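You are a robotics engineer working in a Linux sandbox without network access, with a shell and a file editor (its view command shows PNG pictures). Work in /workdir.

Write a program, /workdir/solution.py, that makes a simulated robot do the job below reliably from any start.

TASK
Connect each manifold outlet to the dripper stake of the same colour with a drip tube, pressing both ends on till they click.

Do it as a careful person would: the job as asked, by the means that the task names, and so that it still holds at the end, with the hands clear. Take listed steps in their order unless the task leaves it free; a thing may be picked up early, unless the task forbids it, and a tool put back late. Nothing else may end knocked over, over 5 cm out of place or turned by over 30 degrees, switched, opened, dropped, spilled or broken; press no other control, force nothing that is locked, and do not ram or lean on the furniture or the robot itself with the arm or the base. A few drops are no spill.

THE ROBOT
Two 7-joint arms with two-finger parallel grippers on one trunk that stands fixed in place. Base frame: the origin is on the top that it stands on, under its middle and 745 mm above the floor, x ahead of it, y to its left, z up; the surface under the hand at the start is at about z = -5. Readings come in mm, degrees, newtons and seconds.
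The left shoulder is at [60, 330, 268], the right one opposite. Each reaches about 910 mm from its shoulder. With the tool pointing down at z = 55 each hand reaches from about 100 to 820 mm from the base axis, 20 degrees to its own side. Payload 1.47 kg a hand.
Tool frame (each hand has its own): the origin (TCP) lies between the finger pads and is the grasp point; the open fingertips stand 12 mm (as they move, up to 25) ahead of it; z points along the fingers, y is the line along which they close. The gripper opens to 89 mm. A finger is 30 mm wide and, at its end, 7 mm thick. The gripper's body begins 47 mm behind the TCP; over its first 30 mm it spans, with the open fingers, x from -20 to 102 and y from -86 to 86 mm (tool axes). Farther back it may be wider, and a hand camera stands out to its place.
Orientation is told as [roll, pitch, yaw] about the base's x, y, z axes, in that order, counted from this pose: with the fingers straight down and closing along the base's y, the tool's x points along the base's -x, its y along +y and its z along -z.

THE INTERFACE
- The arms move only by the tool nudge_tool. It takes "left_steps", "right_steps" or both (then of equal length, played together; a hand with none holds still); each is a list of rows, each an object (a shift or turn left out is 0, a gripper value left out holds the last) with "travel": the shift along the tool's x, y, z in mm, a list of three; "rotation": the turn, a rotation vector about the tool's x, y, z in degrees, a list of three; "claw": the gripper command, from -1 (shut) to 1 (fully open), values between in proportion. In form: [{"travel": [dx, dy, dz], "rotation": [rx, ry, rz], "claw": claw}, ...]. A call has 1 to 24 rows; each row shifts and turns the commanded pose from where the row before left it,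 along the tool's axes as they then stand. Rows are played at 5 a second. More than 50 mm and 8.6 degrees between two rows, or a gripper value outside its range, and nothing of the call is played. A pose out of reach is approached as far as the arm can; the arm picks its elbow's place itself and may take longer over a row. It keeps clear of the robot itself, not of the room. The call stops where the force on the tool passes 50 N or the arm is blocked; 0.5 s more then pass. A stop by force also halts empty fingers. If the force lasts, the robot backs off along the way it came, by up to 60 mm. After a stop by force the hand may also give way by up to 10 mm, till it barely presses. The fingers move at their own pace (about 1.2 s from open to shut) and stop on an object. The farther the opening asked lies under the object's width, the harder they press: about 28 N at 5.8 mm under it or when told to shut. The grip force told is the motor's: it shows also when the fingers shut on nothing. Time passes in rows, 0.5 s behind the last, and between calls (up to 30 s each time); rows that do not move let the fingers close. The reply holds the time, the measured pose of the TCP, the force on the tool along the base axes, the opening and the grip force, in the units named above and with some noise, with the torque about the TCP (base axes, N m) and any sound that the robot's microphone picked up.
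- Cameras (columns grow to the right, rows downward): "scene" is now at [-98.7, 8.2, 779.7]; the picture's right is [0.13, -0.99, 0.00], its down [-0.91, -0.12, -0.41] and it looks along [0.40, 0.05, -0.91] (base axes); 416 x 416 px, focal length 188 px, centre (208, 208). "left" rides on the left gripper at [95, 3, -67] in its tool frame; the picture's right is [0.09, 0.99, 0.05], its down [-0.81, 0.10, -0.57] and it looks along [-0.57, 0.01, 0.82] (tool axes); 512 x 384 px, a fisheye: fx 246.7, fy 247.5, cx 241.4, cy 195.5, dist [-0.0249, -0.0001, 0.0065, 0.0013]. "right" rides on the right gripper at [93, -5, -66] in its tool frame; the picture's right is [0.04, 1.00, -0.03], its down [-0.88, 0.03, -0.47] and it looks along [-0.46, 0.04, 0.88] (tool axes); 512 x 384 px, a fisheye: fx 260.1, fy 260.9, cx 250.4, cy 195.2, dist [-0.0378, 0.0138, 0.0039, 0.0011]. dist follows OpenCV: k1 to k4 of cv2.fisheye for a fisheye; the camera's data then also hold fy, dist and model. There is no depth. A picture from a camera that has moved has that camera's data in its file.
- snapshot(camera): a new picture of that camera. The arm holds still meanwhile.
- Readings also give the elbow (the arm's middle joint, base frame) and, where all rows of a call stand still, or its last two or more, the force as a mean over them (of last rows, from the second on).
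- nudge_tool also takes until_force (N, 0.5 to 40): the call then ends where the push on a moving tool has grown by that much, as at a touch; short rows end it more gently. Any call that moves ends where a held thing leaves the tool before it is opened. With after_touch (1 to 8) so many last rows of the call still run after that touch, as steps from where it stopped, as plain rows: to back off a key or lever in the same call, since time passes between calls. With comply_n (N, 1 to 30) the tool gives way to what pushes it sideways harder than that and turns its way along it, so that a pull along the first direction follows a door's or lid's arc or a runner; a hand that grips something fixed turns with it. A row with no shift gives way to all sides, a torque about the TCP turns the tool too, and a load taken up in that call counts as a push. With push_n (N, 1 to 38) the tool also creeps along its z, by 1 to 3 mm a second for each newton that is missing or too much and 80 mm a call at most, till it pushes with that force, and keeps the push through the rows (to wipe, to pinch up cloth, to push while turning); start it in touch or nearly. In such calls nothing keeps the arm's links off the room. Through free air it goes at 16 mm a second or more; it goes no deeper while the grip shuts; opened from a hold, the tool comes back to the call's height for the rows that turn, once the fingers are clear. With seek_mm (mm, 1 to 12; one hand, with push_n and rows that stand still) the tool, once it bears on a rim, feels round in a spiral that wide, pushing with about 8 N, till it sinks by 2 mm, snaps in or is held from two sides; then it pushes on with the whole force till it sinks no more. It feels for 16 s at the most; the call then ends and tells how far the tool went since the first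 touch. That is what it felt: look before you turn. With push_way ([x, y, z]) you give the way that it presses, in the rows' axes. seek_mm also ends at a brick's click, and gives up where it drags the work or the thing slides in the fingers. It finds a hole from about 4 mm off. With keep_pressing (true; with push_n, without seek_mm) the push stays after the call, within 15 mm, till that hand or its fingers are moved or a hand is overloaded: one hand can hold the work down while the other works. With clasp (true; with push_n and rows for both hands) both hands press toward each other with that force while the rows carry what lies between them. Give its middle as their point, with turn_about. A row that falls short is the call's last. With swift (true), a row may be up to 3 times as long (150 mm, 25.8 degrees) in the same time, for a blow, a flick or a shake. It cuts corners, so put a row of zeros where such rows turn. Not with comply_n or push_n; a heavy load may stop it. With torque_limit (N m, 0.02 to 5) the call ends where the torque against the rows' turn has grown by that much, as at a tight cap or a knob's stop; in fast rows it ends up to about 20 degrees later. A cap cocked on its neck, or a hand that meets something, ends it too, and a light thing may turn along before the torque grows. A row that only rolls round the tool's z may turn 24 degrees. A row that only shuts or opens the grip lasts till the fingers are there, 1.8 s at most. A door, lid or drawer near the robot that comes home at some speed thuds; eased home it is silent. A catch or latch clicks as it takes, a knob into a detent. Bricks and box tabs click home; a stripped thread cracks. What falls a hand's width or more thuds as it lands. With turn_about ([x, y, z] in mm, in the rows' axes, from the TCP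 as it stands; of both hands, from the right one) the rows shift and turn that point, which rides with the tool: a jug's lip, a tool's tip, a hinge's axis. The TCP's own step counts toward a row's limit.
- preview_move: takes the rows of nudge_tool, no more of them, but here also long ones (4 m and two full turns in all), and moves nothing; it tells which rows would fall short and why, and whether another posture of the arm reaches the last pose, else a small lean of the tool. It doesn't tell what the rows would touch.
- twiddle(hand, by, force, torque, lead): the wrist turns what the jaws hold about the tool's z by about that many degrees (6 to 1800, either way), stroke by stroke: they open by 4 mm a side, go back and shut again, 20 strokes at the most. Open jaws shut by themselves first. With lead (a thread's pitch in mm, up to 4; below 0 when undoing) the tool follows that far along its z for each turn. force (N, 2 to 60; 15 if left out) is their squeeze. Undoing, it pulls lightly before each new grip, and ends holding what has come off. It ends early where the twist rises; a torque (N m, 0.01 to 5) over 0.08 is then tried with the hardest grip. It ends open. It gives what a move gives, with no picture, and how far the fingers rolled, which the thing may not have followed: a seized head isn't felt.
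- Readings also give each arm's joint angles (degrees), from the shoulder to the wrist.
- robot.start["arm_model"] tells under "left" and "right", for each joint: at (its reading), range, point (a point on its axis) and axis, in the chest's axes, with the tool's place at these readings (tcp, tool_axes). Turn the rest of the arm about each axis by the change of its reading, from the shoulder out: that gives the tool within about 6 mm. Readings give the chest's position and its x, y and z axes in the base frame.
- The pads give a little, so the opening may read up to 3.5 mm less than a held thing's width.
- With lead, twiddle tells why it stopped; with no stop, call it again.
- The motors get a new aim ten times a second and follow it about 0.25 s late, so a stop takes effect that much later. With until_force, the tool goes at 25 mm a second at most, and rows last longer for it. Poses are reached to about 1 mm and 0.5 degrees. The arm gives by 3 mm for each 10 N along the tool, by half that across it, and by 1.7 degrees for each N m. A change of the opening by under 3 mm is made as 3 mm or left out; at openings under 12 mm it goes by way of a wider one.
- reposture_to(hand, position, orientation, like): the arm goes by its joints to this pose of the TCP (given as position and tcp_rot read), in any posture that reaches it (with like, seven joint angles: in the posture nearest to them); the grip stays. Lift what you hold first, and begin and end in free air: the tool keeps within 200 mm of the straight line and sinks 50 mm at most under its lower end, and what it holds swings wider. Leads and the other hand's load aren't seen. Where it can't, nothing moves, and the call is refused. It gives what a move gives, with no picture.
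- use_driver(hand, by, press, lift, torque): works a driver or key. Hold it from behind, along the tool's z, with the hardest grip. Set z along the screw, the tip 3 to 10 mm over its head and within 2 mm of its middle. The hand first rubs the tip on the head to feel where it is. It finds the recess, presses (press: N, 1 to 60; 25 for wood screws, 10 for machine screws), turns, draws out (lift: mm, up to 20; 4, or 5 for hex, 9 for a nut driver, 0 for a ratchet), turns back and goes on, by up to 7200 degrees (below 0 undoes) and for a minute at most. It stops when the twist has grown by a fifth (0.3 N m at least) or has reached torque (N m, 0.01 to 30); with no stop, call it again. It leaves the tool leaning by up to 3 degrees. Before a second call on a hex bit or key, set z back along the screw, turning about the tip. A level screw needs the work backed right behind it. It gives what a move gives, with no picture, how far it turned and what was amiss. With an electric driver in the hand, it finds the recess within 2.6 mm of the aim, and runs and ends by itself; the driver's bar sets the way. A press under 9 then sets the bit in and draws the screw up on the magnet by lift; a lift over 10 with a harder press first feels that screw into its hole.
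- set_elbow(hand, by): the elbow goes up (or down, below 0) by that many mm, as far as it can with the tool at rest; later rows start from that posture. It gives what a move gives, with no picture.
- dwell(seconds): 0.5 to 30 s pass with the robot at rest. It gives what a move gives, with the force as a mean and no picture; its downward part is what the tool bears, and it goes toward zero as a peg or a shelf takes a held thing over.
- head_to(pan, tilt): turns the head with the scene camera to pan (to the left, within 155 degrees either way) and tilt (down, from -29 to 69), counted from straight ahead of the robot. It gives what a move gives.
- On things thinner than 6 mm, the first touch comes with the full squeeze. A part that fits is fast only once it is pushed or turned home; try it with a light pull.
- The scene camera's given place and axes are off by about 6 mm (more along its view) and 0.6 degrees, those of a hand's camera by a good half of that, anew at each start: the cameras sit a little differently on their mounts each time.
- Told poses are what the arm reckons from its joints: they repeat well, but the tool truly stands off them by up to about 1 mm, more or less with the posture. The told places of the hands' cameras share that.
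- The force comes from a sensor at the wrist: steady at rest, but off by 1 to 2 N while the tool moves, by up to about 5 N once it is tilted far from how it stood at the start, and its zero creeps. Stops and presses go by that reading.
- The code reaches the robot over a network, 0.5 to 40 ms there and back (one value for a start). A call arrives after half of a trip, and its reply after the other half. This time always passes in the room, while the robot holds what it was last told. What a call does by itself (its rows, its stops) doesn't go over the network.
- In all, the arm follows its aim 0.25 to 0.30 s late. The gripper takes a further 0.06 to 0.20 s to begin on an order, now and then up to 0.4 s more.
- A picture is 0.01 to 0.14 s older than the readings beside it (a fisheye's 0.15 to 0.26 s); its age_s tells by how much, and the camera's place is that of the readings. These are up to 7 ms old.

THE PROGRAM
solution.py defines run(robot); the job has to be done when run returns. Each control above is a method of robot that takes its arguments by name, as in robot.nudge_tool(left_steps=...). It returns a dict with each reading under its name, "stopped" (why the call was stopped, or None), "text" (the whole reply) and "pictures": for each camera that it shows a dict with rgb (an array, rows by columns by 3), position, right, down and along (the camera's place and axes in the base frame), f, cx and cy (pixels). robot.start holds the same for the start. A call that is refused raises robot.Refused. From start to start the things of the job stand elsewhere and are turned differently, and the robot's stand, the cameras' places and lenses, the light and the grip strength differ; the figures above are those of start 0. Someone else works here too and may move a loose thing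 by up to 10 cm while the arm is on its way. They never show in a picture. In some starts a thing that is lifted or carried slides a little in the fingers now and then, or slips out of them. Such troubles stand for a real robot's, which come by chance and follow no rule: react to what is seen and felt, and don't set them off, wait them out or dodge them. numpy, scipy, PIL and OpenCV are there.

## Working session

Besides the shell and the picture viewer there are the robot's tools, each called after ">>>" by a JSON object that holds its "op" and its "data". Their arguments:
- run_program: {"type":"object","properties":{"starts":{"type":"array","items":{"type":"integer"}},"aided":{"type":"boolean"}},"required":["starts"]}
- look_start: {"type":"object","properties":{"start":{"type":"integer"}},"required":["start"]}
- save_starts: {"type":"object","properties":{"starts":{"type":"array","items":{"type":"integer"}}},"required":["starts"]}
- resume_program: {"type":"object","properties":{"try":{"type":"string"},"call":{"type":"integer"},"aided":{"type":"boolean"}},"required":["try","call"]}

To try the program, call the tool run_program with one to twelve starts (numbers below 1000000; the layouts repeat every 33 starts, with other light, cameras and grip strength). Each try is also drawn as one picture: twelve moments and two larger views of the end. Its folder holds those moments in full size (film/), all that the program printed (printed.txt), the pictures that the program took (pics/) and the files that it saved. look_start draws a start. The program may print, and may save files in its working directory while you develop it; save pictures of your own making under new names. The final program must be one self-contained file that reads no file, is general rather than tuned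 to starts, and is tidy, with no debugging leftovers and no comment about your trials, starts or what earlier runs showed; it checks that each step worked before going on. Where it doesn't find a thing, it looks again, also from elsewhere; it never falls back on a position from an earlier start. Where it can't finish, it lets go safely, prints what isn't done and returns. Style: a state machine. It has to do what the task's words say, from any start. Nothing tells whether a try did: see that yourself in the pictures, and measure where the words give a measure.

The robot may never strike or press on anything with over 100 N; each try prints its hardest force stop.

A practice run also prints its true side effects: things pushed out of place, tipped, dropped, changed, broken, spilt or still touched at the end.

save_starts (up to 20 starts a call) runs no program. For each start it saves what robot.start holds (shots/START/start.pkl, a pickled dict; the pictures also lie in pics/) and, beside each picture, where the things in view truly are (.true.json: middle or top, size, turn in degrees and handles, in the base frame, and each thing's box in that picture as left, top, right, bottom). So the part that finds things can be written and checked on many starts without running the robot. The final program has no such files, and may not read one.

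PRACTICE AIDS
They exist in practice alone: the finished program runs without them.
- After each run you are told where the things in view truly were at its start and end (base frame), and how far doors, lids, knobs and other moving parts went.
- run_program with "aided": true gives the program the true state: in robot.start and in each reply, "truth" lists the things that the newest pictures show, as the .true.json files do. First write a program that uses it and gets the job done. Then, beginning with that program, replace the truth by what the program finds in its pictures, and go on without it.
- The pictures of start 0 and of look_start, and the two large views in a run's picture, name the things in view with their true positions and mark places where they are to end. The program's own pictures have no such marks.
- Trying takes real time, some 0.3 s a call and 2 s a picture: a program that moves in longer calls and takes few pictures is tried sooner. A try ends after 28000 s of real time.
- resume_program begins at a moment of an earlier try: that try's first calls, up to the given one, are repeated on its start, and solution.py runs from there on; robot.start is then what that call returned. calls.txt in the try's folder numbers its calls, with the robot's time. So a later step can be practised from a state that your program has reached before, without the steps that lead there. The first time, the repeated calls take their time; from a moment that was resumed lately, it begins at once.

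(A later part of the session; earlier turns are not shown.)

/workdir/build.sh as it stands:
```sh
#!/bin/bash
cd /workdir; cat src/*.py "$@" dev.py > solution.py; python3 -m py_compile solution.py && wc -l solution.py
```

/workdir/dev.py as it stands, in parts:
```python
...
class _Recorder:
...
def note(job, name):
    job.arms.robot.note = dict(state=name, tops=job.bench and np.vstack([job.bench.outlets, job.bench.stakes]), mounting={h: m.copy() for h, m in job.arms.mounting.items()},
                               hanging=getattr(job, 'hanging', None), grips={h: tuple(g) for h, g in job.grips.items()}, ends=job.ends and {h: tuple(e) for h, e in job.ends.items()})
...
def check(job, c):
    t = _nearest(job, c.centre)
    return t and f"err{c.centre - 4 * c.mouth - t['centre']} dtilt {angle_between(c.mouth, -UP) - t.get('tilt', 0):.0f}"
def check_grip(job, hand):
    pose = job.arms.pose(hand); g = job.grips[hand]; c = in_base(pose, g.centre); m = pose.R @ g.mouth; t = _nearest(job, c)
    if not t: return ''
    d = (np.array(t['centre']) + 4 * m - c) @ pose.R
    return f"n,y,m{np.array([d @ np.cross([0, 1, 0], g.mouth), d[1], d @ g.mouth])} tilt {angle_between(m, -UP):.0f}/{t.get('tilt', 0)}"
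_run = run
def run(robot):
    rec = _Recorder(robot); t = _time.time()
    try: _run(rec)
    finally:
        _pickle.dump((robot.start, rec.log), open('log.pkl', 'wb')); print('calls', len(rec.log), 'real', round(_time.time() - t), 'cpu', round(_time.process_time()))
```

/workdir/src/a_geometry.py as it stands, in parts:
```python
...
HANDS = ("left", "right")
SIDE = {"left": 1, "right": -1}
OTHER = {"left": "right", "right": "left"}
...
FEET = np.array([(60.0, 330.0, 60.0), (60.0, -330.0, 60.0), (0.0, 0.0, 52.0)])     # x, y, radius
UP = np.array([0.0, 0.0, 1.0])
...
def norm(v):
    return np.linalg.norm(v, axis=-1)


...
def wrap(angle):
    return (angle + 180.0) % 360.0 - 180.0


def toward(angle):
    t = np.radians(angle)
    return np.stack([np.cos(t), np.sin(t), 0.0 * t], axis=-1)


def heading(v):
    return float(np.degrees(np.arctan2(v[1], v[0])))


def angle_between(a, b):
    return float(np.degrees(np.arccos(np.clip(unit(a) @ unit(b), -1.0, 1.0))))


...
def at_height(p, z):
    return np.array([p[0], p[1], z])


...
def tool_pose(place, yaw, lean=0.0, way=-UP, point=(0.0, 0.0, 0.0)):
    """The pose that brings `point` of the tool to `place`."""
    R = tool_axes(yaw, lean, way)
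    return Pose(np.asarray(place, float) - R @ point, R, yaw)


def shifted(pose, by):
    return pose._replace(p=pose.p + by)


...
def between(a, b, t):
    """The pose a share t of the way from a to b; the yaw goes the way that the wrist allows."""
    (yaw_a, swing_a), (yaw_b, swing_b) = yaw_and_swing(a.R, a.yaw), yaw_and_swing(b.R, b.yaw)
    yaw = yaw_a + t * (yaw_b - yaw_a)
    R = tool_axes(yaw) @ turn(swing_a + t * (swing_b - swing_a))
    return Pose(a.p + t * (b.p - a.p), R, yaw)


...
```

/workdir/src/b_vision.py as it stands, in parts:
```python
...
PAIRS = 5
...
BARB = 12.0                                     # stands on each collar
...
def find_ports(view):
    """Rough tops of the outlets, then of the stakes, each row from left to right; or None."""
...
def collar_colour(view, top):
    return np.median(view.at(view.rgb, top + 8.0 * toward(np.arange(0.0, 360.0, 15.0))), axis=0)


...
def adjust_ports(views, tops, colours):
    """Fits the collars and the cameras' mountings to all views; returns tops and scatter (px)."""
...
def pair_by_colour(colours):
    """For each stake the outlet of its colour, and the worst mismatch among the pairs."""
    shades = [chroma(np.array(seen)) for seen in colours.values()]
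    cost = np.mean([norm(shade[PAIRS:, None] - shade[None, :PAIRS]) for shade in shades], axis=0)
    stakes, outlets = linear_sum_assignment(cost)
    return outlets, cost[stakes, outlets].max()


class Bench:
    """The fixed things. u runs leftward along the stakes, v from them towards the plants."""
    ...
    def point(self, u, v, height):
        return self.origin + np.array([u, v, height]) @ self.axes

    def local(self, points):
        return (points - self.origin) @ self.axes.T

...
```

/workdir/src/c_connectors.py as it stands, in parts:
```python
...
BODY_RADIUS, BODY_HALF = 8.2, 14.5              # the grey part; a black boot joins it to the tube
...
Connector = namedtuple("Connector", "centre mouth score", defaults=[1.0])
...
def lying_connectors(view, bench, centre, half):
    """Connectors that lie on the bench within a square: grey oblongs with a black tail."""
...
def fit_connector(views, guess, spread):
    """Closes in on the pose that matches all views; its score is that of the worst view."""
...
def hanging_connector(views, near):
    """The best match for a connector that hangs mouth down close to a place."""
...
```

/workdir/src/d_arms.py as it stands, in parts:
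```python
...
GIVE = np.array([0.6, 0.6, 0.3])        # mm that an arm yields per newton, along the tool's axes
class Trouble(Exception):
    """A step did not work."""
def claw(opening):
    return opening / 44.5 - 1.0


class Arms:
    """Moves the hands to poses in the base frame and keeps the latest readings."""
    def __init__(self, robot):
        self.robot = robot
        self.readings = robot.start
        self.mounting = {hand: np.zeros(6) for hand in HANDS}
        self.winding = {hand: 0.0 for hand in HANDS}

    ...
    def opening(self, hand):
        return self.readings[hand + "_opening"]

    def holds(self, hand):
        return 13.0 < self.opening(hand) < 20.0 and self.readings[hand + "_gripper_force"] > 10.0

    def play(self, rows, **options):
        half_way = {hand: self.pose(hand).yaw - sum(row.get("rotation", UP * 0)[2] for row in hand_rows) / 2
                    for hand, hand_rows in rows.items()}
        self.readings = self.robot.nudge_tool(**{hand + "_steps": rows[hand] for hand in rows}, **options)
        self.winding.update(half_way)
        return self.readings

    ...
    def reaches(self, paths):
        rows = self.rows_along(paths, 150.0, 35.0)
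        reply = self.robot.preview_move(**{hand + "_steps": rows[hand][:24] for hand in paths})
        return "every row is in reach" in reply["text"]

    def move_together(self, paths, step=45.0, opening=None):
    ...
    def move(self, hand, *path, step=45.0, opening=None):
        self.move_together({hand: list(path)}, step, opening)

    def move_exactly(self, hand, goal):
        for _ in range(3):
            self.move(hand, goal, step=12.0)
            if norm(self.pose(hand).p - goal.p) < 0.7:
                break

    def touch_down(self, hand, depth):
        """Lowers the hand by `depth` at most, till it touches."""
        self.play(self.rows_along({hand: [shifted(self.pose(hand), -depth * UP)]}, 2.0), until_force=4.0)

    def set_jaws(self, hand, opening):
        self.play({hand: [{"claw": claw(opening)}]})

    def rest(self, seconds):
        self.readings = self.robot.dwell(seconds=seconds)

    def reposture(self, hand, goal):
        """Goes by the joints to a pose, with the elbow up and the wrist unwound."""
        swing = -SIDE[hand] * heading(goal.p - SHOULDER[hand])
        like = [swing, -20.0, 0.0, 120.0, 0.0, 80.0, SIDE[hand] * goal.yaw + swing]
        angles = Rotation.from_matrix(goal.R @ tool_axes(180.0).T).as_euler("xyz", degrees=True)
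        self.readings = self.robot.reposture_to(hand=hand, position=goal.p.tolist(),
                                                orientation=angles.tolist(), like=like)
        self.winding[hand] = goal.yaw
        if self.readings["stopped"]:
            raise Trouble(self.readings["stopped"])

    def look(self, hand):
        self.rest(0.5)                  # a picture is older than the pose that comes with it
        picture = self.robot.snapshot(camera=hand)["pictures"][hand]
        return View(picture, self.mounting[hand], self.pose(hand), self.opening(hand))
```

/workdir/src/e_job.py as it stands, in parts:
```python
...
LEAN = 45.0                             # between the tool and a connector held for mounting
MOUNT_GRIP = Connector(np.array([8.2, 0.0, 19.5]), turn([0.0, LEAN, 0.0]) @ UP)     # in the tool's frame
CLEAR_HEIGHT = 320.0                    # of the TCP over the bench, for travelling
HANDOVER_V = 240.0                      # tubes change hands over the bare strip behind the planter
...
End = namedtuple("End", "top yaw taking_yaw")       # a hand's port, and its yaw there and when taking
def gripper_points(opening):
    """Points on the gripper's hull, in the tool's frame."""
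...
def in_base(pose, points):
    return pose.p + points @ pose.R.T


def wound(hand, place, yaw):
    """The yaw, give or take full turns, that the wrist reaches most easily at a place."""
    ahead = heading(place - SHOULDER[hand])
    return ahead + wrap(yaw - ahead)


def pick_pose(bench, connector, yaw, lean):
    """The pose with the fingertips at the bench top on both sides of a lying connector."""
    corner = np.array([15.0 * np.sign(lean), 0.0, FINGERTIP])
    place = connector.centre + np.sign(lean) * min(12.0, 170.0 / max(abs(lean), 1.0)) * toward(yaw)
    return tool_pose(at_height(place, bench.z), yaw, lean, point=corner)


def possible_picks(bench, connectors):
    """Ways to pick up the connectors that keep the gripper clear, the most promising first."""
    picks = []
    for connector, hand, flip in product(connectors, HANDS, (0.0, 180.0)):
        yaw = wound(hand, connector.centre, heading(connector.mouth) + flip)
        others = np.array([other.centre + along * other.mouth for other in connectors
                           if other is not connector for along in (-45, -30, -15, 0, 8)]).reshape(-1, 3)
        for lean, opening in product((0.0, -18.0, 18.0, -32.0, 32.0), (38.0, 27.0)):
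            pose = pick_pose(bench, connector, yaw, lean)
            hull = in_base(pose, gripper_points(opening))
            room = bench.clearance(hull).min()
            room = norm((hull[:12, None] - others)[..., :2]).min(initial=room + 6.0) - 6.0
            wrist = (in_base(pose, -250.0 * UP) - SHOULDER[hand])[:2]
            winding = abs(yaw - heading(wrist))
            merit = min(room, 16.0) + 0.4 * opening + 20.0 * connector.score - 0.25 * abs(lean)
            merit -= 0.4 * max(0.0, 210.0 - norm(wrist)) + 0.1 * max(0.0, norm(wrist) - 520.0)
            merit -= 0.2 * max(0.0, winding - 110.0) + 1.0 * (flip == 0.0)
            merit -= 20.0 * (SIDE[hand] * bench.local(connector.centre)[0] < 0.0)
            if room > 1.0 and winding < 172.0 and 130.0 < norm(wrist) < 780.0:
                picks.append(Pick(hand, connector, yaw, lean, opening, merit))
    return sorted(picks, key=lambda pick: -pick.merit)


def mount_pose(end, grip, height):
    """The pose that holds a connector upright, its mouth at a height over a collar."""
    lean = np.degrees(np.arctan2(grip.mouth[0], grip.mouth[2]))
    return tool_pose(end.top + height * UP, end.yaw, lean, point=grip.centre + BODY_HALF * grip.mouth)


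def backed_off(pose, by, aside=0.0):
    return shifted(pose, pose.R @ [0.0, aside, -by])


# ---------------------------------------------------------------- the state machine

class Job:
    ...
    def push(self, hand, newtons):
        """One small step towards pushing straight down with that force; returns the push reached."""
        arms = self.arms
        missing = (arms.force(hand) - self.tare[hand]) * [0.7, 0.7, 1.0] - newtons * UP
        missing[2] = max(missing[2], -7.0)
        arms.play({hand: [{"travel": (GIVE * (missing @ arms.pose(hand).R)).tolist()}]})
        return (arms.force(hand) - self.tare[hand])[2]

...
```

View /workdir/v/a.png

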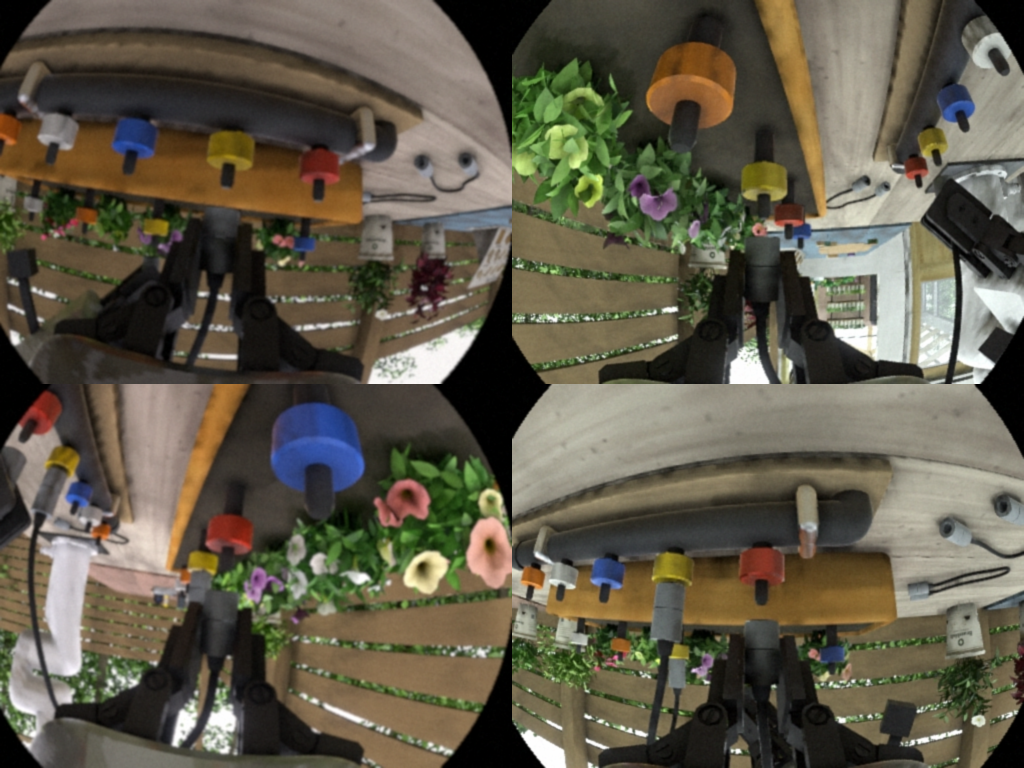

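```bash
cd /workdir && cp -r src src_v1 && python3 - <<'E'
import re
p='src/d_arms.py'; s=open(p).read()
s=s.replace('''self.winding = {hand: 0.0 for hand in HANDS}''','''self.winding = {hand: SIDE[hand] * robot.start[hand + "_joint angles"][6] for hand in HANDS}''')
s=s.replace('''        """Goes by the joints to a pose, with the elbow up and the wrist unwound."""''','''        """Goes by the joints to a pose, with the elbow up and the wrist unwound; False if it can't."""''')
s=s.replace('''        self.readings = self.robot.reposture_to(hand=hand, position=goal.p.tolist(),
                                                orientation=angles.tolist(), like=like)
        self.winding[hand] = goal.yaw
        if self.readings["stopped"]:
            raise Trouble(self.readings["stopped"])
''','''        try:
            self.readings = self.robot.reposture_to(hand=hand, position=goal.p.tolist(),
                                                    orientation=angles.tolist(), like=like)
        except self.robot.Refused:
            return False
        self.winding[hand] = goal.yaw
        if self.readings["stopped"]:
            raise Trouble(self.readings["stopped"])
        return True
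''')
s=s.replace('''    def set_jaws(self, hand, opening):''','''    def push(self, hand, newtons, tare):
        """One small step towards pushing straight down with that force; returns the force reached."""
        missing = 0.7 * (self.force(hand) - tare - newtons * UP)
        missing[2] = max(missing[2], -7.0)
        self.play({hand: [{"travel": (GIVE * (missing @ self.pose(hand).R)).tolist()}]})
        return self.force(hand) - tare

    def set_jaws(self, hand, opening):''')
open(p,'w').write(s)

p='src/e_job.py'; s=open(p).read()
head=s[:s.index('# ---------------------------------------------------------------- the state machine')]
open('src/e_grips.py','w').write(head)
import os; os.remove(p)
E
cat > src/f_job.py <<'E'
# ---------------------------------------------------------------- the state machine

SETBACKS_PER_TUBE = 14


class Job:
    """Each state is a method that does one step, checks it and returns the next state."""

    def __init__(self, robot):
        self.arms = Arms(robot)
        self.bench = None
        self.partners = None        # for each stake, its outlet
        self.queues = None          # by the hand that serves the stake: the pairs still to be joined
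        self.stake_hand = None
        self.stake = None
        self.ends = None            # the pair being joined, as an End for each hand
        self.joined = []
        self.pick = None
        self.tried = []             # picks made since the last tube was fitted
        self.hanging = None         # where the tube's free connector is expected
        self.grips = {}             # by hand: the held connector in the tool's frame
        self.mountable = set()      # hands whose grip is fit for mounting
        self.snapped = set()        # hands whose end of the tube is on its port
        self.tare = {}
        self.setbacks = 0

    def run(self):
        state = self.survey
        while state:
            note(self, state.__name__)
            try:
                state = state()
            except (Trouble, self.arms.robot.Refused) as trouble:
                print(f"{state.__name__}: {trouble}")
                self.setbacks += 1
                if state == self.give_up:
                    state = self.finish
                else:
                    state = self.recover if self.setbacks <= SETBACKS_PER_TUBE else self.give_up

    # ---- places

    def park_pose(self, hand):
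        side = SIDE[hand]
        y = side * max(side * self.bench.origin[1] + 350.0, 150.0)
        return tool_pose([390.0, y, self.bench.z + CLEAR_HEIGHT], 0.0, -10.0)

    def raised(self, pose, height=CLEAR_HEIGHT):
        return pose._replace(p=at_height(pose.p, max(pose.p[2], self.bench.z + height)))

    def park(self, *hands):
        arms = self.arms
        arms.move_together({hand: [self.raised(arms.pose(hand), 300.0)] for hand in hands})
        for hand in sorted(hands, key=lambda hand: arms.pose(hand).p[0]):
            if not arms.reposture(hand, self.park_pose(hand)):
                print('reposture refused', hand)
                arms.move(hand, self.park_pose(hand))
                arms.reposture(hand, self.park_pose(hand))

    def withdraw(self, *hands):
        """The hands let go of what they hold, back away from it and park."""
        arms = self.arms
        arms.play({hand: [{"claw": claw(np.clip(arms.opening(hand), 32.0, 89.0))}] for hand in hands})
        for hand in hands:
            self.forget_grip(hand)
        arms.move_together({hand: [backed_off(arms.pose(hand), 50.0)] for hand in hands}, step=15.0)
        self.park(*hands)

    def forget_grip(self, hand):
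        self.grips.pop(hand, None)
        self.mountable.discard(hand)

    def handover_place(self, height):
        side = SIDE[self.stake_hand]
        u = -side * 60.0 - self.bench.point(0.0, HANDOVER_V, 0.0)[1]
        return self.bench.point(side * np.clip(side * u, -200.0, 80.0), HANDOVER_V, height)

    def mouth_height(self, hand):
        grip = self.grips[hand]
        return in_base(self.arms.pose(hand), grip.centre + BODY_HALF * grip.mouth)[2] - self.ends[hand].top[2]

    # ---- states: getting to know the bench

    def survey(self):
        arms = self.arms
        for hand in sorted(HANDS, key=lambda hand: -abs(arms.pose(hand).p[1])):
            arms.reposture(hand, tool_pose([340.0, 260.0 * SIDE[hand], 330.0], 0.0))
        for x, y in product((300.0, 400.0), (150.0, 330.0)):
            place = np.array([x, y, 330.0]) + 12.0 * (self.setbacks % 4)
            arms.move_together({hand: [tool_pose(place * [1, SIDE[hand], 1], 0.0)] for hand in HANDS}, opening=89.0)
            for hand in HANDS:
                tops = find_ports(arms.look(hand))
                if tops is not None:
                    self.bench = Bench(tops)
                    return self.measure_ports
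        raise Trouble("the outlets and stakes are not to be seen")

    def measure_ports(self):
        arms, views, colours = self.arms, {}, {}
        self.park(*HANDS)
        for hand in HANDS:
            side = SIDE[hand]
            elsewhere = 25.0 * min(self.setbacks, 1) * toward(130.0 * self.setbacks)
            arms.move(hand, tool_pose(self.bench.point(0.0, -20.0, 290.0) + elsewhere, self.bench.yaw))
            views[hand] = [arms.look(hand)]
            tops = find_ports(views[hand][0])
            if tops is None:
                raise Trouble("the outlets and stakes are not where they seemed")
            bench = self.bench = Bench(tops)
            colours[hand] = [collar_colour(views[hand][0], top) for top in tops]
            for u, v, height, yaw, lean in ((110, -60, 200, 75, 35), (0, 0, 215, 0, 30),
                                            (10, -60, 180, -90, -30), (0, -100, 200, -160, 30)):
                pose = tool_pose(bench.point(side * u, v, height) + elsewhere, bench.yaw + side * yaw, lean)
                if arms.reaches({hand: [pose]}):
                    arms.move(hand, pose)
                    views[hand].append(arms.look(hand))
            self.park(hand)
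        tops, scatter = adjust_ports(views, tops, colours)
        self.partners, mismatch = pair_by_colour(colours)
        print('ports', [len(v) for v in views.values()], round(scatter, 2), round(mismatch, 3), self.partners, self.bench.origin)
        if scatter > 0.8 or mismatch > 0.12:
            for mounting in arms.mounting.values():
                mounting[:] = 0.0
            raise Trouble("the collars do not fit the pictures")
        self.bench = Bench(tops)
        return self.plan_order

    def reachable_ends(self, stake, stake_hand):
        """How both hands can stand at a pair of ports, leaning apart; None if they can't."""
        bench, side, ends = self.bench, SIDE[stake_hand], {}
        roles = {stake_hand: (bench.stakes[stake], 90.0, (18.0, 12.0, 28.0)),
                 OTHER[stake_hand]: (bench.outlets[self.partners[stake]], 180.0,
                                     (-10.0, 10.0, -30.0, 30.0, -50.0, 50.0, -65.0))}
        for hand, (top, yaw, swings) in roles.items():
            for swing in swings:
                ends[hand] = End(top, bench.yaw + side * (yaw + swing), bench.yaw + side * yaw)
                hull = in_base(mount_pose(ends[hand], MOUNT_GRIP, 0.0), gripper_points(30.0))
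                clear = (norm(hull[:, None, :2] - FEET[:, :2]) - FEET[:, 2]).min() > 15.0
                poses = {each: mount_pose(end, MOUNT_GRIP, -8.0) for each, end in ends.items()}
                paths = {each: [self.raised(pose, 250.0), pose, backed_off(pose, 50.0)]
                         for each, pose in poses.items()}
                if clear and self.arms.reaches(paths):
                    break
            else:
                return None
        return ends

    def plan_order(self):
        """Each hand serves a run of stakes from the middle outward, so that it leans over bare ones."""
        ends = {key: self.reachable_ends(*key) for key in product(range(PAIRS), HANDS)}
        print([v and [round(abs(e.yaw - self.bench.yaw)) for e in v.values()] for k, v in ends.items()])
        plans = []
        for split in sorted(range(PAIRS + 1), key=lambda split: abs(split - PAIRS // 2)):
            runs = {"left": reversed(range(split)), "right": range(split, PAIRS)}
            plans.append({hand: [(stake, ends[stake, hand]) for stake in stakes if ends[stake, hand]]
                          for hand, stakes in runs.items()})
        self.queues = max(plans, key=lambda plan: sum(map(len, plan.values())))
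        return self.find_tube

    # ---- states: fetching a tube

    def find_tube(self):
        arms, bench = self.arms, self.bench
        if not any(self.queues.values()):
            return self.finish
        outlooks = np.array([(0, 0, 0), (-110, -40, 0), (170, -150, 0), (-40, 130, 0), (-60, -190, 20)])
        for outlook in np.roll(outlooks, -(len(self.tried) // 2), axis=0):
            connectors = []
            for hand in HANDS:
                pose = shifted(self.park_pose(hand), outlook * [1, SIDE[hand], 1])
                if outlook.any() and arms.reaches({hand: [pose]}):
                    arms.move(hand, pose)
                view = arms.look(hand)
                connectors += [new for new in lying_connectors(view, bench, view.p, 440.0)
                               if all(norm(new.centre - known.centre) > 14.0 for known in connectors)]
            if outlook.any():
                self.park(*HANDS)
            picks = possible_picks(bench, connectors, self.tried)
            print('seen', len(connectors), 'picks', len(picks))
            for pick in picks[:40]:
                pose = pick_pose(bench, pick.connector, pick.yaw, pick.lean)
                if arms.reaches({pick.hand: [self.raised(pose, 220.0), pose]}):
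                    self.pick = pick
                    self.tried.append(pick)
                    return self.grasp
        raise Trouble("no loose tube is to be had")

    def grasp(self):
        arms, bench, pick = self.arms, self.bench, self.pick
        hand = pick.hand
        pose = pick_pose(bench, pick.connector, pick.yaw, pick.lean)
        arms.move(hand, self.raised(pose, 220.0), shifted(pose, 90.0 * UP), opening=pick.opening + 8.0)
        seen = [connector for connector in lying_connectors(arms.look(hand), bench, pose.p, 80.0)
                if norm(connector.centre - pick.connector.centre) < 14.0
                and angle_between(connector.mouth, pick.connector.mouth) < 30.0]
        if not seen:
            raise Trouble("the connector is not where it was seen")
        connector = min(seen, key=lambda connector: norm(connector.centre - pick.connector.centre))
        yaw = pick.yaw + wrap(heading(connector.mouth) - heading(pick.connector.mouth))
        pose = pick_pose(bench, connector, yaw, pick.lean)
        print('pick', hand, connector.centre, round(yaw), pick[3:5], round(pick.merit), check(self, connector))
        arms.move(hand, shifted(pose, 70.0 * UP), shifted(pose, 22.0 * UP), step=25.0, opening=pick.opening)
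        arms.touch_down(hand, 28.0)
        touched = arms.pose(hand)
        if touched.p[2] > pose.p[2] + 10.0:
            raise Trouble("the fingers met something above the bench")
        arms.move(hand, shifted(touched, 2.5 * UP))
        arms.set_jaws(hand, 0.0)
        print('  touch', round(touched.p[2] - pose.p[2], 1), 'opening', arms.opening(hand))
        if not arms.holds(hand):
            raise Trouble("the jaws missed the connector")
        now = arms.pose(hand)
        self.grips = {hand: Connector((connector.centre - now.p) @ now.R, connector.mouth @ now.R)}
        self.stake_hand = OTHER[hand] if self.queues[OTHER[hand]] else hand
        self.stake, self.ends = self.queues[self.stake_hand][0]
        return self.carry

    def carry(self):
        """Takes the tube round the planter and holds it so that the far connector hangs free."""
        arms, bench = self.arms, self.bench
        (hand, grip), = self.grips.items()
        now = arms.pose(hand)
        u, v, _ = bench.local(now.p)
        self.hanging = self.handover_place(150.0)
        mouth_yaw = self.ends[hand].taking_yaw
        place = self.hanging + 75.0 * toward(mouth_yaw) + 205.0 * UP
        yaw = wound(hand, place, mouth_yaw + (0.0 if grip.mouth[0] > 0 else 180.0))
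        goal = tool_pose(place, yaw, self.pick.lean, point=grip.centre)
        lane = np.sign(u) * 290.0
        corners = [(lane, min(v, 60.0)), (lane, 170.0)] if v < 150.0 else []
        path = [shifted(now, 60.0 * UP), self.raised(now, 200.0)]
        for share, corner in zip((0.4, 0.8), corners):
            place = bench.point(*corner, CLEAR_HEIGHT + 20.0)
            path.append(between(now, goal, share)._replace(p=np.maximum(place, [280.0, -np.inf, -np.inf])))
        arms.move(hand, *path, goal, step=35.0)
        self.check_grips()
        return self.take

    def check_grips(self):
        for hand in self.grips:
            if not self.arms.holds(hand):
                raise Trouble(f"the {hand} hand has lost its connector")

    # ---- states: changing hands

    def take(self):
        """The free hand finds the hanging connector and grips it for mounting."""
        arms, bench = self.arms, self.bench
        holder, = self.grips
        hand = OTHER[holder]
        yaw, views = self.ends[hand].taking_yaw, []
        pose = tool_pose(self.hanging + 85.0 * toward(yaw) + 120.0 * UP, yaw, LEAN)
        for aside in (-60.0, 60.0):
            arms.move(hand, backed_off(pose, 0.0, aside), opening=89.0)
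            views.append(arms.look(hand))
        connector = hanging_connector(views, self.hanging)
        print('hang', bench.local(connector.centre) - bench.local(self.hanging), 100 * bench.axes @ connector.mouth, round(connector.score, 2), check(self, connector))
        if connector.score < 0.08:
            raise Trouble("the hanging connector is not to be seen")
        pose = tool_pose(connector.centre, yaw, LEAN, connector.mouth, MOUNT_GRIP.centre)
        arms.move(hand, backed_off(pose, 110.0), backed_off(pose, 40.0), step=25.0, opening=64.0)
        connector = fit_connector(views + [arms.look(hand)], connector, 2.0)
        print('    refit', round(connector.score, 2), check(self, connector))
        if connector.score < 0.05:
            raise Trouble("the hanging connector is not where it was seen")
        arms.move_exactly(hand, tool_pose(connector.centre, yaw, LEAN, connector.mouth, MOUNT_GRIP.centre))
        arms.set_jaws(hand, 0.0)
        arms.look(hand)
        self.grips[hand] = MOUNT_GRIP
        self.mountable.add(hand)
        print('     held', arms.opening(hand), check_grip(self, hand))
        self.check_grips()
        return self.bring if holder in self.mountable else self.let_hang

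    def let_hang(self):
        """The hand with the unfit grip lets go, and the other holds that end out to it."""
        arms = self.arms
        holder, = self.mountable
        hand = OTHER[holder]
        arms.set_jaws(hand, 60.0)
        self.forget_grip(hand)
        away = toward(self.ends[hand].taking_yaw)
        place = self.handover_place(290.0)
        self.hanging = place + 60.0 * away - 95.0 * UP
        now = arms.pose(hand)
        arms.move(hand, backed_off(now, 30.0), tool_pose(place + 220.0 * away + 60.0 * UP, self.ends[hand].taking_yaw))
        way = -UP - 0.2 * away
        arms.move(holder, tool_pose(place, self.ends[holder].taking_yaw, LEAN, way, MOUNT_GRIP.centre), step=30.0)
        self.check_grips()
        return self.take

    # ---- states: mounting

    def bring(self):
        arms = self.arms
        self.ends = self.reachable_ends(self.stake, self.stake_hand) or self.ends
        goals = {hand: mount_pose(self.ends[hand], self.grips[hand], BARB + 10.0) for hand in HANDS}
        span = np.mean([arms.pose(hand).p - goals[hand].p for hand in HANDS], axis=0)
        paths = {}
        for hand, goal in goals.items():
            above = self.raised(goal, 265.0)
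            apart = arms.pose(hand)._replace(p=at_height(goal.p + span, above.p[2]))
            paths[hand] = [apart, above, shifted(goal, 25.0 * UP)]
        arms.move_together(paths, step=30.0)
        arms.move_together({hand: [goal] for hand, goal in goals.items()}, step=10.0)
        for hand in HANDS:
            arms.look(hand)
            print('over', hand, round(self.ends[hand].yaw - self.bench.yaw), check_grip(self, hand))
        self.tare = {hand: arms.force(hand) for hand in HANDS}
        self.check_grips()
        return self.seat

    def seat(self):
        arms = self.arms
        for hand in sorted(self.grips.keys() - self.snapped):
            above = mount_pose(self.ends[hand], self.grips[hand], BARB + 6.0)
            for back, aside in ((-0.7, 0.0), (-4.0, 0.0), (2.5, 0.0), (-1.0, 3.0), (-1.0, -3.0)):
                start = shifted(above, back * toward(above.yaw) + aside * above.R[:, 1])
                arms.move_exactly(hand, start)
                arms.touch_down(hand, BARB + 6.0)
                h0, t0 = self.mouth_height(hand), arms.readings['time']
                if h0 > BARB - 4.5:
                    arms.play({hand: [{}, {}]}, push_n=10.0, seek_mm=3.0, push_way=(-UP @ start.R).tolist())
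                self.check_grips()
                now = arms.pose(hand)
                print('seat', hand, round(h0, 1), round(self.mouth_height(hand), 1), np.array([toward(now.yaw), now.R[:, 1]]) @ (now.p - above.p), round(arms.readings['time'] - t0), arms.readings.get('heard') or '')
                if self.mouth_height(hand) < BARB - 3.0 and norm((now.p - start.p)[:2]) < 5.5:
                    break
                arms.move(hand, now._replace(p=at_height(now.p, above.p[2])), step=4.0)
            else:
                self.mountable.discard(hand)
                raise Trouble("the connector did not find its barb")
        return self.press

    def press(self):
        """Presses each connector till it snaps, then tries it with a light pull."""
        arms = self.arms
        for hand in sorted(self.grips.keys() - self.snapped):
            trace = []
            for _ in range(14):
                force = arms.push(hand, 37.0, self.tare[hand])
                trace.append((round(force[2]), round(self.mouth_height(hand), 1)))
                clicked = "snap" in str(arms.readings.get("heard"))
                if clicked:
                    break
            depth = self.mouth_height(hand)
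            for _ in range(9):
                force = arms.push(hand, -3.5, self.tare[hand])
                trace.append((round(force[2]), round(self.mouth_height(hand), 1)))
                if norm(force + 3.5 * UP) < 2.0 or self.mouth_height(hand) > depth + 3.0:
                    break
            print('press', hand, clicked, ' '.join(f'{a}/{b}' for a, b in trace))
            if self.mouth_height(hand) > depth + 3.0 or not (clicked or force[2] < -2.0 and depth < 2.5):
                self.mountable.discard(hand)
                raise Trouble("the connector did not snap on")
            self.snapped.add(hand)
        return self.release

    def release(self):
        self.joined.append(self.stake)
        self.queues[self.stake_hand].pop(0)
        self.snapped, self.tried, self.setbacks = set(), [], 0
        self.grips, self.mountable = {}, set()
        self.withdraw(*HANDS)
        return self.find_tube

    # ---- states: after a setback

    def recover(self):
        """Clears the empty hands away and goes on from what the others still hold."""
        arms = self.arms
        if self.queues is None:
            return self.survey
        arms.rest(1.0)
        empty = [hand for hand in HANDS if hand not in self.grips or not arms.holds(hand)]
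        if empty:
            self.withdraw(*empty)
        if self.snapped:
            return self.seat if self.mountable - self.snapped else self.pull_off
        if not self.grips:
            return self.find_tube
        return self.take_back if self.mountable or len(self.grips) == 2 else self.carry

    def pull_off(self):
        """Takes the one fitted end off again, so that the other can be gripped anew."""
        arms = self.arms
        hand, = self.snapped
        if hand not in self.grips:
            pose = mount_pose(self.ends[hand], MOUNT_GRIP, 0.0)
            arms.move(hand, self.raised(backed_off(pose, 50.0)), backed_off(pose, 50.0), step=30.0, opening=32.0)
            arms.move_exactly(hand, pose)
            arms.set_jaws(hand, 0.0)
            self.grips[hand] = MOUNT_GRIP
            self.mountable.add(hand)
        for pull in range(6, 44, 3):
            force = arms.push(hand, -pull, self.tare[hand])
            print('pull', force, self.mouth_height(hand), arms.readings.get('heard'))
            self.check_grips()
            if self.mouth_height(hand) > 6.0 and force[2] > -6.0:
                self.snapped.clear()
                return self.take_back
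        raise Trouble("the connector does not come off")

    def take_back(self):
        """Lifts the tube clear and takes it back to where the hands can change their grips."""
        arms, bench = self.arms, self.bench
        poses = {hand: self.raised(arms.pose(hand), 300.0) for hand in self.grips}
        way = at_height(self.handover_place(0.0) - np.mean([pose.p for pose in poses.values()], axis=0), 0.0)
        arms.move_together({hand: [pose, shifted(pose, way)] for hand, pose in poses.items()}, step=25.0)
        self.check_grips()
        return self.bring if len(self.mountable) == 2 else self.let_hang

    def give_up(self):
        """Lays a held tube on the bare bench."""
        arms = self.arms
        if self.grips and not self.snapped:
            self.take_back()
            arms.move_together({hand: [arms.pose(hand)._replace(p=at_height(arms.pose(hand).p, self.bench.z + 70.0))]
                                for hand in self.grips}, step=20.0)
        if self.bench:
            self.withdraw(*HANDS)
        return self.finish

    def finish(self):
        for hand in list(self.grips):
            self.arms.set_jaws(hand, 40.0)
        for stake in sorted(set(range(PAIRS)) - set(self.joined)):
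            print(f"Not done: stake {stake + 1} from the left is not connected to its outlet.")
        if len(self.joined) == PAIRS:
            print("Each outlet is connected to its stake.")


def run(robot):
    Job(robot).run()
E
python3 - <<'E'
p='/workdir/src/e_grips.py'; s=open(p).read()
s=s.replace("def possible_picks(bench, connectors):","def possible_picks(bench, connectors, tried):")
s=s.replace('''            if room > 1.0 and winding''','''            merit -= sum(10.0 + 15.0 * (old.hand == hand and abs(old.yaw - yaw) < 30.0 and old.lean == lean)
                         for old in tried if norm(old.connector.centre - connector.centre) < 14.0)
            if room > 1.0 and winding''')
open(p,'w').write(s)
p='/workdir/dev.py'; s=open(p).read()
s=s.replace('''_run = run
def run(robot):
    rec = _Recorder(robot); t = _time.time()''','''_run = run
_print = print
_REC = []
def print(*a):
    s = ' '.join(map(str, a)); n = len(_REC[0].log) if _REC else 0
    open('trace.txt', 'a').write(f'{n} {s}\\n')
    if s.split(' ')[0].endswith(':') or s.startswith(('Not done', 'Each', 'reposture', '#')): _print(n, s[:130])
def run(robot):
    rec = _Recorder(robot); t = _time.time(); _REC.append(rec)''')
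s=s.replace("print('calls', len(rec.log)","_print('calls', len(rec.log)")
open(p,'w').write(s)
E
./build.sh
```

```text
1203 solution.py
```

>>> {"op": "run_program", "data": {"starts": [0,2,3,5,10,13], "aided": true}}

```text
start 0: the program ran to its end; ended at 903 s after 693 calls; force stops 1, the hardest at 50 N; side effects: drip tube is still touched; picture: runs/023_start0/film.png
truly, at the start (base frame, mm): drip tube middle [296.0, 395.0, -1.0]; tube connector middle [236.0, 340.0, 3.0], turned 162.0 degrees; tube connector middle [275.0, 305.0, 3.0], turned 150.0 degrees; drip tube middle [353.0, 426.0, 2.0]; tube connector middle [287.0, 363.0, 4.0], turned -43.0 degrees; tube connector middle [357.0, 331.0, 3.0], turned -13.0 degrees; drip tube middle [423.0, 426.0, -1.0]; tube connector middle [439.0, 339.0, 3.0], turned 129.0 degrees; tube connector middle [479.0, 358.0, 3.0], turned 65.0 degrees; drip tube middle [171.0, -215.0, -1.0]; tube connector middle [97.0, -169.0, 3.0], turned -144.0 degrees; tube connector middle [160.0, -122.0, 3.0], turned 0.0 degrees; drip tube middle [255.0, -307.0, -1.0]; tube connector middle [288.0, -222.0, 3.0], turned 140.0 degrees; tube connector middle [336.0, -266.0, 3.0], turned -42.0 degrees
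truly, at the end (base frame, mm): drip tube middle [266.0, -49.0, 167.0]; tube connector middle [341.0, -26.0, 112.0], turned 53.0 degrees; tube connector middle [222.0, -46.0, 70.0], turned 107.0 degrees; drip tube middle [274.0, 73.0, 169.0]; tube connector middle [344.0, 50.0, 112.0], turned 59.0 degrees; drip tube middle [272.0, -50.0, 167.0]; tube connector middle [337.0, -102.0, 112.0], turned 61.0 degrees; tube connector middle [225.0, 4.0, 70.0], turned 73.0 degrees; drip tube middle [599.0, -80.0, 96.0]; tube connector middle [594.0, -91.0, 15.0], turned 79.0 degrees; tube connector middle [591.0, -75.0, 15.0], turned 80.0 degrees; drip tube middle [277.0, 141.0, 170.0]; lobelia plant middle [620.0, -496.0, 115.0], turned -3.0 degrees; lobelia nursery pot middle [622.0, -494.0, 56.0], turned -64.0 degrees
453 take: the hanging connector is not where it was seen
475 take: the right hand has lost its connector
493 take: the hanging connector is not where it was seen
511 take: the hanging connector is not where it was seen
529 take: the hanging connector is not where it was seen
555 bring: stopped in row 6 (left hand): the held thing left the tool; the commanded pose is now the measured one
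570 take: the hanging connector is not to be seen
585 take: the hanging connector is not to be seen
600 take: the hanging connector is not to be seen
615 take: the hanging connector is not to be seen
630 take: the hanging connector is not to be seen
645 take: the hanging connector is not to be seen
660 take: the hanging connector is not to be seen
675 take: the hanging connector is not to be seen
690 take: the hanging connector is not to be seen
692 give_up: stopped in row 12 (right hand): the force on the tool passed its limit at 50 N (the readings are from after the stop); th
693 Not done: stake 1 from the left is not connected to its outlet.
calls 693 real 1619 cpu 26

start 2: the program ran to its end; ended at 1357 s after 2684 calls; force stops 0; side effects: none; picture: runs/023_start2/film.png
truly, at the start (base frame, mm): drip tube middle [238.0, 366.0, -4.0]; tube connector middle [150.0, 373.0, 0.0], turned -75.0 degrees; tube connector middle [182.0, 285.0, 0.0], turned 147.0 degrees; drip tube middle [332.0, 365.0, -4.0]; tube connector middle [286.0, 280.0, 0.0], turned -12.0 degrees; tube connector middle [386.0, 286.0, 0.0], turned -164.0 degrees; drip tube middle [483.0, 251.0, -4.0]; tube connector middle [507.0, 157.0, 0.0], turned 19.0 degrees; tube connector middle [572.0, 227.0, 0.0], turned -125.0 degrees; drip tube middle [83.0, -201.0, -4.0]; tube connector middle [23.0, -135.0, 0.0], turned -158.0 degrees; tube connector middle [73.0, -115.0, 0.0], turned 29.0 degrees; drip tube middle [251.0, -316.0, -4.0]; tube connector middle [285.0, -233.0, 0.0], turned 139.0 degrees; tube connector middle [313.0, -264.0, 0.0], turned 162.0 degrees; white daisy plant middle [670.0, 506.0, 151.0], turned -8.0 degrees
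truly, at the end (base frame, mm): drip tube middle [239.0, 366.0, -4.0]; tube connector middle [150.0, 373.0, 0.0], turned -75.0 degrees; tube connector middle [182.0, 285.0, 0.0], turned 148.0 degrees; drip tube middle [211.0, -34.0, 161.0]; tube connector middle [167.0, -52.0, 67.0], turned -51.0 degrees; tube connector middle [288.0, -44.0, 107.0], turned 24.0 degrees; drip tube middle [222.0, -59.0, 154.0]; tube connector middle [277.0, -118.0, 107.0], turned -168.0 degrees; tube connector middle [176.0, -3.0, 66.0], turned -126.0 degrees; drip tube middle [242.0, 130.0, 165.0]; tube connector middle [309.0, 104.0, 108.0], turned 86.0 degrees; tube connector middle [196.0, 145.0, 66.0], turned 80.0 degrees; drip tube middle [247.0, 58.0, 148.0]; tube connector middle [295.0, 0.0, 75.0], turned 50.0 degrees; tube connector middle [190.0, 95.0, 66.0], turned 48.0 degrees; lobelia plant middle [521.0, -540.0, 112.0], turned -8.0 degrees
633 find_tube: no loose tube is to be had
811 find_tube: no loose tube is to be had
957 find_tube: no loose tube is to be had
1103 find_tube: no loose tube is to be had
1249 find_tube: no loose tube is to be had
1397 grasp: the connector is not where it was seen
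1543 find_tube: no loose tube is to be had
1713 find_tube: no loose tube is to be had
1851 find_tube: no loose tube is to be had
1989 find_tube: no loose tube is to be had
2127 find_tube: no loose tube is to be had
2265 find_tube: no loose tube is to be had
2403 find_tube: no loose tube is to be had
2541 find_tube: no loose tube is to be had
2679 find_tube: no loose tube is to be had
2684 Not done: stake 1 from the left is not connected to its outlet.
calls 2684 real 2323 cpu 41

start 3: the program ran to its end; ended at 798 s after 609 calls; force stops 0; side effects: none; picture: runs/023_start3/film.png
truly, at the start (base frame, mm): drip tube middle [149.0, 207.0, -1.0]; tube connector middle [77.0, 155.0, 4.0], turned -25.0 degrees; tube connector middle [140.0, 112.0, 4.0], turned 152.0 degrees; drip tube middle [232.0, 253.0, -1.0]; tube connector middle [205.0, 159.0, 4.0], turned -16.0 degrees; tube connector middle [281.0, 182.0, 4.0], turned -168.0 degrees; drip tube middle [380.0, 278.0, -1.0]; tube connector middle [357.0, 187.0, 4.0], turned 1.0 degrees; tube connector middle [420.0, 199.0, 4.0], turned 9.0 degrees; drip tube middle [180.0, -486.0, -1.0]; tube connector middle [152.0, -395.0, 4.0], turned -179.0 degrees; tube connector middle [228.0, -410.0, 4.0], turned -10.0 degrees; drip tube middle [340.0, -465.0, -1.0]; tube connector middle [349.0, -371.0, 4.0], turned 172.0 degrees; tube connector middle [421.0, -421.0, 4.0], turned -47.0 degrees; white daisy plant middle [651.0, 422.0, 155.0], turned -2.0 degrees
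truly, at the end (base frame, mm): drip tube middle [275.0, -20.0, 160.0]; tube connector middle [214.0, -86.0, 70.0], turned -2.0 degrees; tube connector middle [337.0, 59.0, 111.0], turned 27.0 degrees; drip tube middle [256.0, -94.0, 136.0]; tube connector middle [215.0, -36.0, 69.0], turned 21.0 degrees; tube connector middle [331.0, -90.0, 111.0], turned 32.0 degrees; drip tube middle [262.0, -180.0, 166.0]; tube connector middle [211.0, -136.0, 70.0], turned -115.0 degrees; tube connector middle [325.0, -240.0, 111.0], turned -111.0 degrees; drip tube middle [261.0, 9.0, 167.0]; tube connector middle [334.0, -15.0, 111.0], turned 93.0 degrees; tube connector middle [216.0, 14.0, 70.0], turned 68.0 degrees; drip tube middle [267.0, -158.0, 165.0]; tube connector middle [328.0, -165.0, 111.0], turned 38.0 degrees; tube connector middle [209.0, -186.0, 70.0], turned 27.0 degrees; lobelia plant middle [611.0, -633.0, 115.0], turned -2.0 degrees
120 take: the right hand has lost its connector
125 recover: stopped (left hand): the held thing left the tool; the commanded pose is now the measured one
217 release: the left hand fell short of [ 317. -124.  294.]
609 Each outlet is connected to its stake.
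calls 609 real 1459 cpu 19

start 5: the program ran to its end; ended at 762 s after 560 calls; force stops 0; side effects: drip tube a was dropped, not set down; picture: runs/023_start5/film.png
truly, at the start (base frame, mm): drip tube middle [230.0, 257.0, 5.0]; tube connector middle [130.0, 251.0, 5.0], turned -88.0 degrees; tube connector middle [200.0, 162.0, 5.0], turned 154.0 degrees; drip tube middle [257.0, 281.0, 1.0]; tube connector middle [299.0, 216.0, 5.0], turned 35.0 degrees; tube connector middle [322.0, 218.0, 5.0], turned 46.0 degrees; drip tube middle [598.0, 180.0, 3.0]; tube connector middle [571.0, 100.0, 5.0], turned 164.0 degrees; tube connector middle [540.0, 125.0, 6.0], turned 155.0 degrees; drip tube middle [255.0, -396.0, 1.0]; tube connector middle [244.0, -307.0, 5.0], turned 170.0 degrees; tube connector middle [291.0, -318.0, 5.0], turned -5.0 degrees; drip tube middle [419.0, -371.0, 1.0]; tube connector middle [336.0, -357.0, 5.0], turned -132.0 degrees; tube connector middle [390.0, -269.0, 5.0], turned 19.0 degrees
truly, at the end (base frame, mm): drip tube middle [294.0, -14.0, 169.0]; tube connector middle [368.0, -32.0, 112.0], turned 75.0 degrees; tube connector middle [247.0, 16.0, 71.0], turned 105.0 degrees; drip tube middle [262.0, 282.0, 1.0]; tube connector middle [302.0, 211.0, 5.0], turned 6.0 degrees; tube connector middle [322.0, 219.0, 5.0], turned 33.0 degrees; drip tube middle [703.0, 48.0, 3.0]; tube connector middle [621.0, 65.0, 5.0], turned 82.0 degrees; tube connector middle [636.0, 96.0, 6.0], turned 77.0 degrees; drip tube middle [291.0, 60.0, 169.0]; tube connector middle [365.0, 44.0, 112.0], turned 114.0 degrees; tube connector middle [247.0, 65.0, 71.0], turned 77.0 degrees; drip tube middle [308.0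, 34.0, 159.0]; tube connector middle [249.0, -34.0, 72.0], turned -62.0 degrees; tube connector middle [364.0, 119.0, 112.0], turned -42.0 degrees
154 press: the connector did not snap on
397 take: the hanging connector is not to be seen
409 take: the hanging connector is not to be seen
421 take: the hanging connector is not to be seen
433 take: the hanging connector is not to be seen
445 take: the hanging connector is not to be seen
457 take: the hanging connector is not to be seen
469 take: the hanging connector is not to be seen
481 take: the hanging connector is not to be seen
493 take: the hanging connector is not to be seen
505 take: the hanging connector is not to be seen
517 take: the hanging connector is not to be seen
529 take: the hanging connector is not to be seen
541 take: the hanging connector is not to be seen
554 take: the right hand fell short of [663. 105. 237.]
557 recover: the right hand fell short of [648.  11. 324.]
559 give_up: stopped in row 11 (right hand): the arm was blocked (hand on the other arm); the commanded pose is now the measured one
560 Not done: stake 4 from the left is not connected to its outlet.
560 Not done: stake 5 from the left is not connected to its outlet.
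calls 560 real 1327 cpu 22

start 10: the program ran to its end; ended at 340 s after 294 calls; force stops 0; side effects: drip tube b was dropped, not set down; picture: runs/023_start10/film.png
truly, at the start (base frame, mm): drip tube middle [169.0, 11.0, -5.0]; tube connector middle [122.0, -73.0, 0.0], turned -13.0 degrees; tube connector middle [216.0, -71.0, 0.0], turned -170.0 degrees; drip tube middle [237.0, 151.0, -5.0]; tube connector middle [229.0, 55.0, 0.0], turned 11.0 degrees; tube connector middle [310.0, 95.0, 0.0], turned -149.0 degrees; drip tube middle [444.0, 67.0, -5.0]; tube connector middle [444.0, -30.0, 0.0], turned 19.0 degrees; tube connector middle [533.0, 26.0, 0.0], turned -131.0 degrees; drip tube middle [103.0, -586.0, -5.0]; tube connector middle [91.0, -492.0, 0.0], turned 171.0 degrees; tube connector middle [177.0, -526.0, 0.0], turned -38.0 degrees; drip tube middle [318.0, -641.0, -5.0]; tube connector middle [310.0, -556.0, 0.0], turned 125.0 degrees; tube connector middle [354.0, -561.0, 0.0], turned -5.0 degrees
truly, at the end (base frame, mm): drip tube middle [169.0, 11.0, -5.0]; tube connector middle [122.0, -73.0, 0.0], turned -13.0 degrees; tube connector middle [216.0, -71.0, 0.0], turned -170.0 degrees; drip tube middle [505.0, -178.0, -5.0]; tube connector middle [568.0, -121.0, 0.0], turned -33.0 degrees; tube connector middle [545.0, -101.0, 0.0], turned 139.0 degrees; drip tube middle [444.0, 67.0, -5.0]; tube connector middle [444.0, -30.0, 0.0], turned 19.0 degrees; tube connector middle [533.0, 26.0, 0.0], turned -131.0 degrees; drip tube middle [266.0, -230.0, 165.0]; tube connector middle [327.0, -262.0, 107.0], turned 103.0 degrees; tube connector middle [212.0, -212.0, 65.0], turned 56.0 degrees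; drip tube middle [318.0, -641.0, -5.0]; tube connector middle [310.0, -556.0, 0.0], turned 125.0 degrees; tube connector middle [354.0, -561.0, 0.0], turned -5.0 degrees; lobelia plant middle [624.0, -797.0, 111.0], turned -1.0 degrees
11 measure_ports: the outlets and stakes are not where they seemed
21 measure_ports: the outlets and stakes are not where they seemed
35 measure_ports: the left hand fell short of [ 296. -248.  207.]
193 release: stopped in row 4 (left hand): the arm was blocked; the commanded pose is now the measured one
212 carry: the left hand fell short of [ 569. -108.  364.]
218 carry: the left hand fell short of [ 569. -108.  364.]
224 carry: the left hand fell short of [ 569. -108.  364.]
230 carry: the left hand fell short of [ 569. -108.  364.]
236 carry: the left hand fell short of [ 569. -108.  364.]
242 carry: the left hand fell short of [ 569. -108.  364.]
248 carry: the left hand fell short of [ 569. -108.  364.]
254 carry: the left hand fell short of [ 569. -108.  364.]
260 carry: the left hand fell short of [ 569. -108.  364.]
266 carry: the left hand fell short of [ 569. -108.  364.]
272 carry: the left hand fell short of [ 569. -108.  364.]
278 carry: the left hand fell short of [ 569. -108.  364.]
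284 carry: the left hand fell short of [ 569. -108.  364.]
290 carry: the left hand fell short of [ 569. -108.  364.]
291 give_up: the left hand fell short of [ 569. -184.  377.]
292 Not done: stake 1 from the left is not connected to its outlet.
292 Not done: stake 2 from the left is not connected to its outlet.
292 Not done: stake 4 from the left is not connected to its outlet.
292 Not done: stake 5 from the left is not connected to its outlet.
calls 292 real 482 cpu 11

start 13: the program ran to its end; ended at 686 s after 517 calls; force stops 0; side effects: drip tube is still touched; picture: runs/023_start13/film.png
truly, at the start (base frame, mm): drip tube middle [208.0, 452.0, -2.0]; tube connector middle [148.0, 379.0, 2.0], turned -12.0 degrees; tube connector middle [235.0, 361.0, 2.0], turned 172.0 degrees; drip tube middle [354.0, 433.0, 2.0]; tube connector middle [352.0, 351.0, 3.0], turned -148.0 degrees; tube connector middle [372.0, 354.0, 2.0], turned -164.0 degrees; drip tube middle [434.0, 421.0, -2.0]; tube connector middle [459.0, 338.0, 2.0], turned 95.0 degrees; tube connector middle [496.0, 359.0, 2.0], turned -152.0 degrees; drip tube middle [202.0, -220.0, -2.0]; tube connector middle [207.0, -131.0, 2.0], turned 150.0 degrees; tube connector middle [256.0, -151.0, 2.0], turned 152.0 degrees; drip tube middle [354.0, -253.0, -2.0]; tube connector middle [326.0, -161.0, 2.0], turned 8.0 degrees; tube connector middle [418.0, -185.0, 2.0], turned -25.0 degrees; white daisy plant middle [719.0, 578.0, 153.0], turned -8.0 degrees
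truly, at the end (base frame, mm): drip tube middle [572.0, 24.0, 94.0]; tube connector middle [585.0, 50.0, 13.0], turned 128.0 degrees; tube connector middle [567.0, 34.0, 13.0], turned 120.0 degrees; drip tube middle [354.0, 433.0, 2.0]; tube connector middle [352.0, 351.0, 3.0], turned -148.0 degrees; tube connector middle [372.0, 354.0, 2.0], turned -164.0 degrees; drip tube middle [288.0, 121.0, 163.0]; tube connector middle [353.0, 98.0, 108.0], turned 68.0 degrees; tube connector middle [242.0, 163.0, 67.0], turned 117.0 degrees; drip tube middle [295.0, 178.0, 155.0]; tube connector middle [372.0, 246.0, 107.0], turned 90.0 degrees; tube connector middle [236.0, 113.0, 67.0], turned 62.0 degrees; drip tube middle [292.0, 181.0, 159.0]; tube connector middle [250.0, 213.0, 67.0], turned -80.0 degrees; tube connector middle [363.0, 173.0, 108.0], turned -96.0 degrees
137 seat: the right hand fell short of [236. 211. 100.]
188 press: the connector did not snap on
471 let_hang: the left hand fell short of [371.  88. 342.]
474 recover: the left hand fell short of [538.  68. 435.]
477 recover: the left hand fell short of [538.  69. 436.]
480 recover: the left hand fell short of [537.  69. 437.]
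483 recover: the left hand fell short of [537.  69. 437.]
486 recover: the left hand fell short of [537.  69. 437.]
489 recover: the left hand fell short of [536.  69. 439.]
492 recover: the left hand fell short of [535.  69. 440.]
495 recover: the left hand fell short of [535.  69. 440.]
498 recover: the left hand fell short of [535.  70. 441.]
501 recover: the left hand fell short of [534.  70. 442.]
504 recover: the left hand fell short of [534.  70. 442.]
507 recover: the left hand fell short of [534.  71. 443.]
510 recover: the left hand fell short of [534.  71. 444.]
513 recover: the left hand fell short of [533.  71. 445.]
517 give_up: the left hand fell short of [533.  71. 445.]
517 Not done: stake 4 from the left is not connected to its outlet.
517 Not done: stake 5 from the left is not connected to its outlet.
calls 517 real 1334 cpu 14
```

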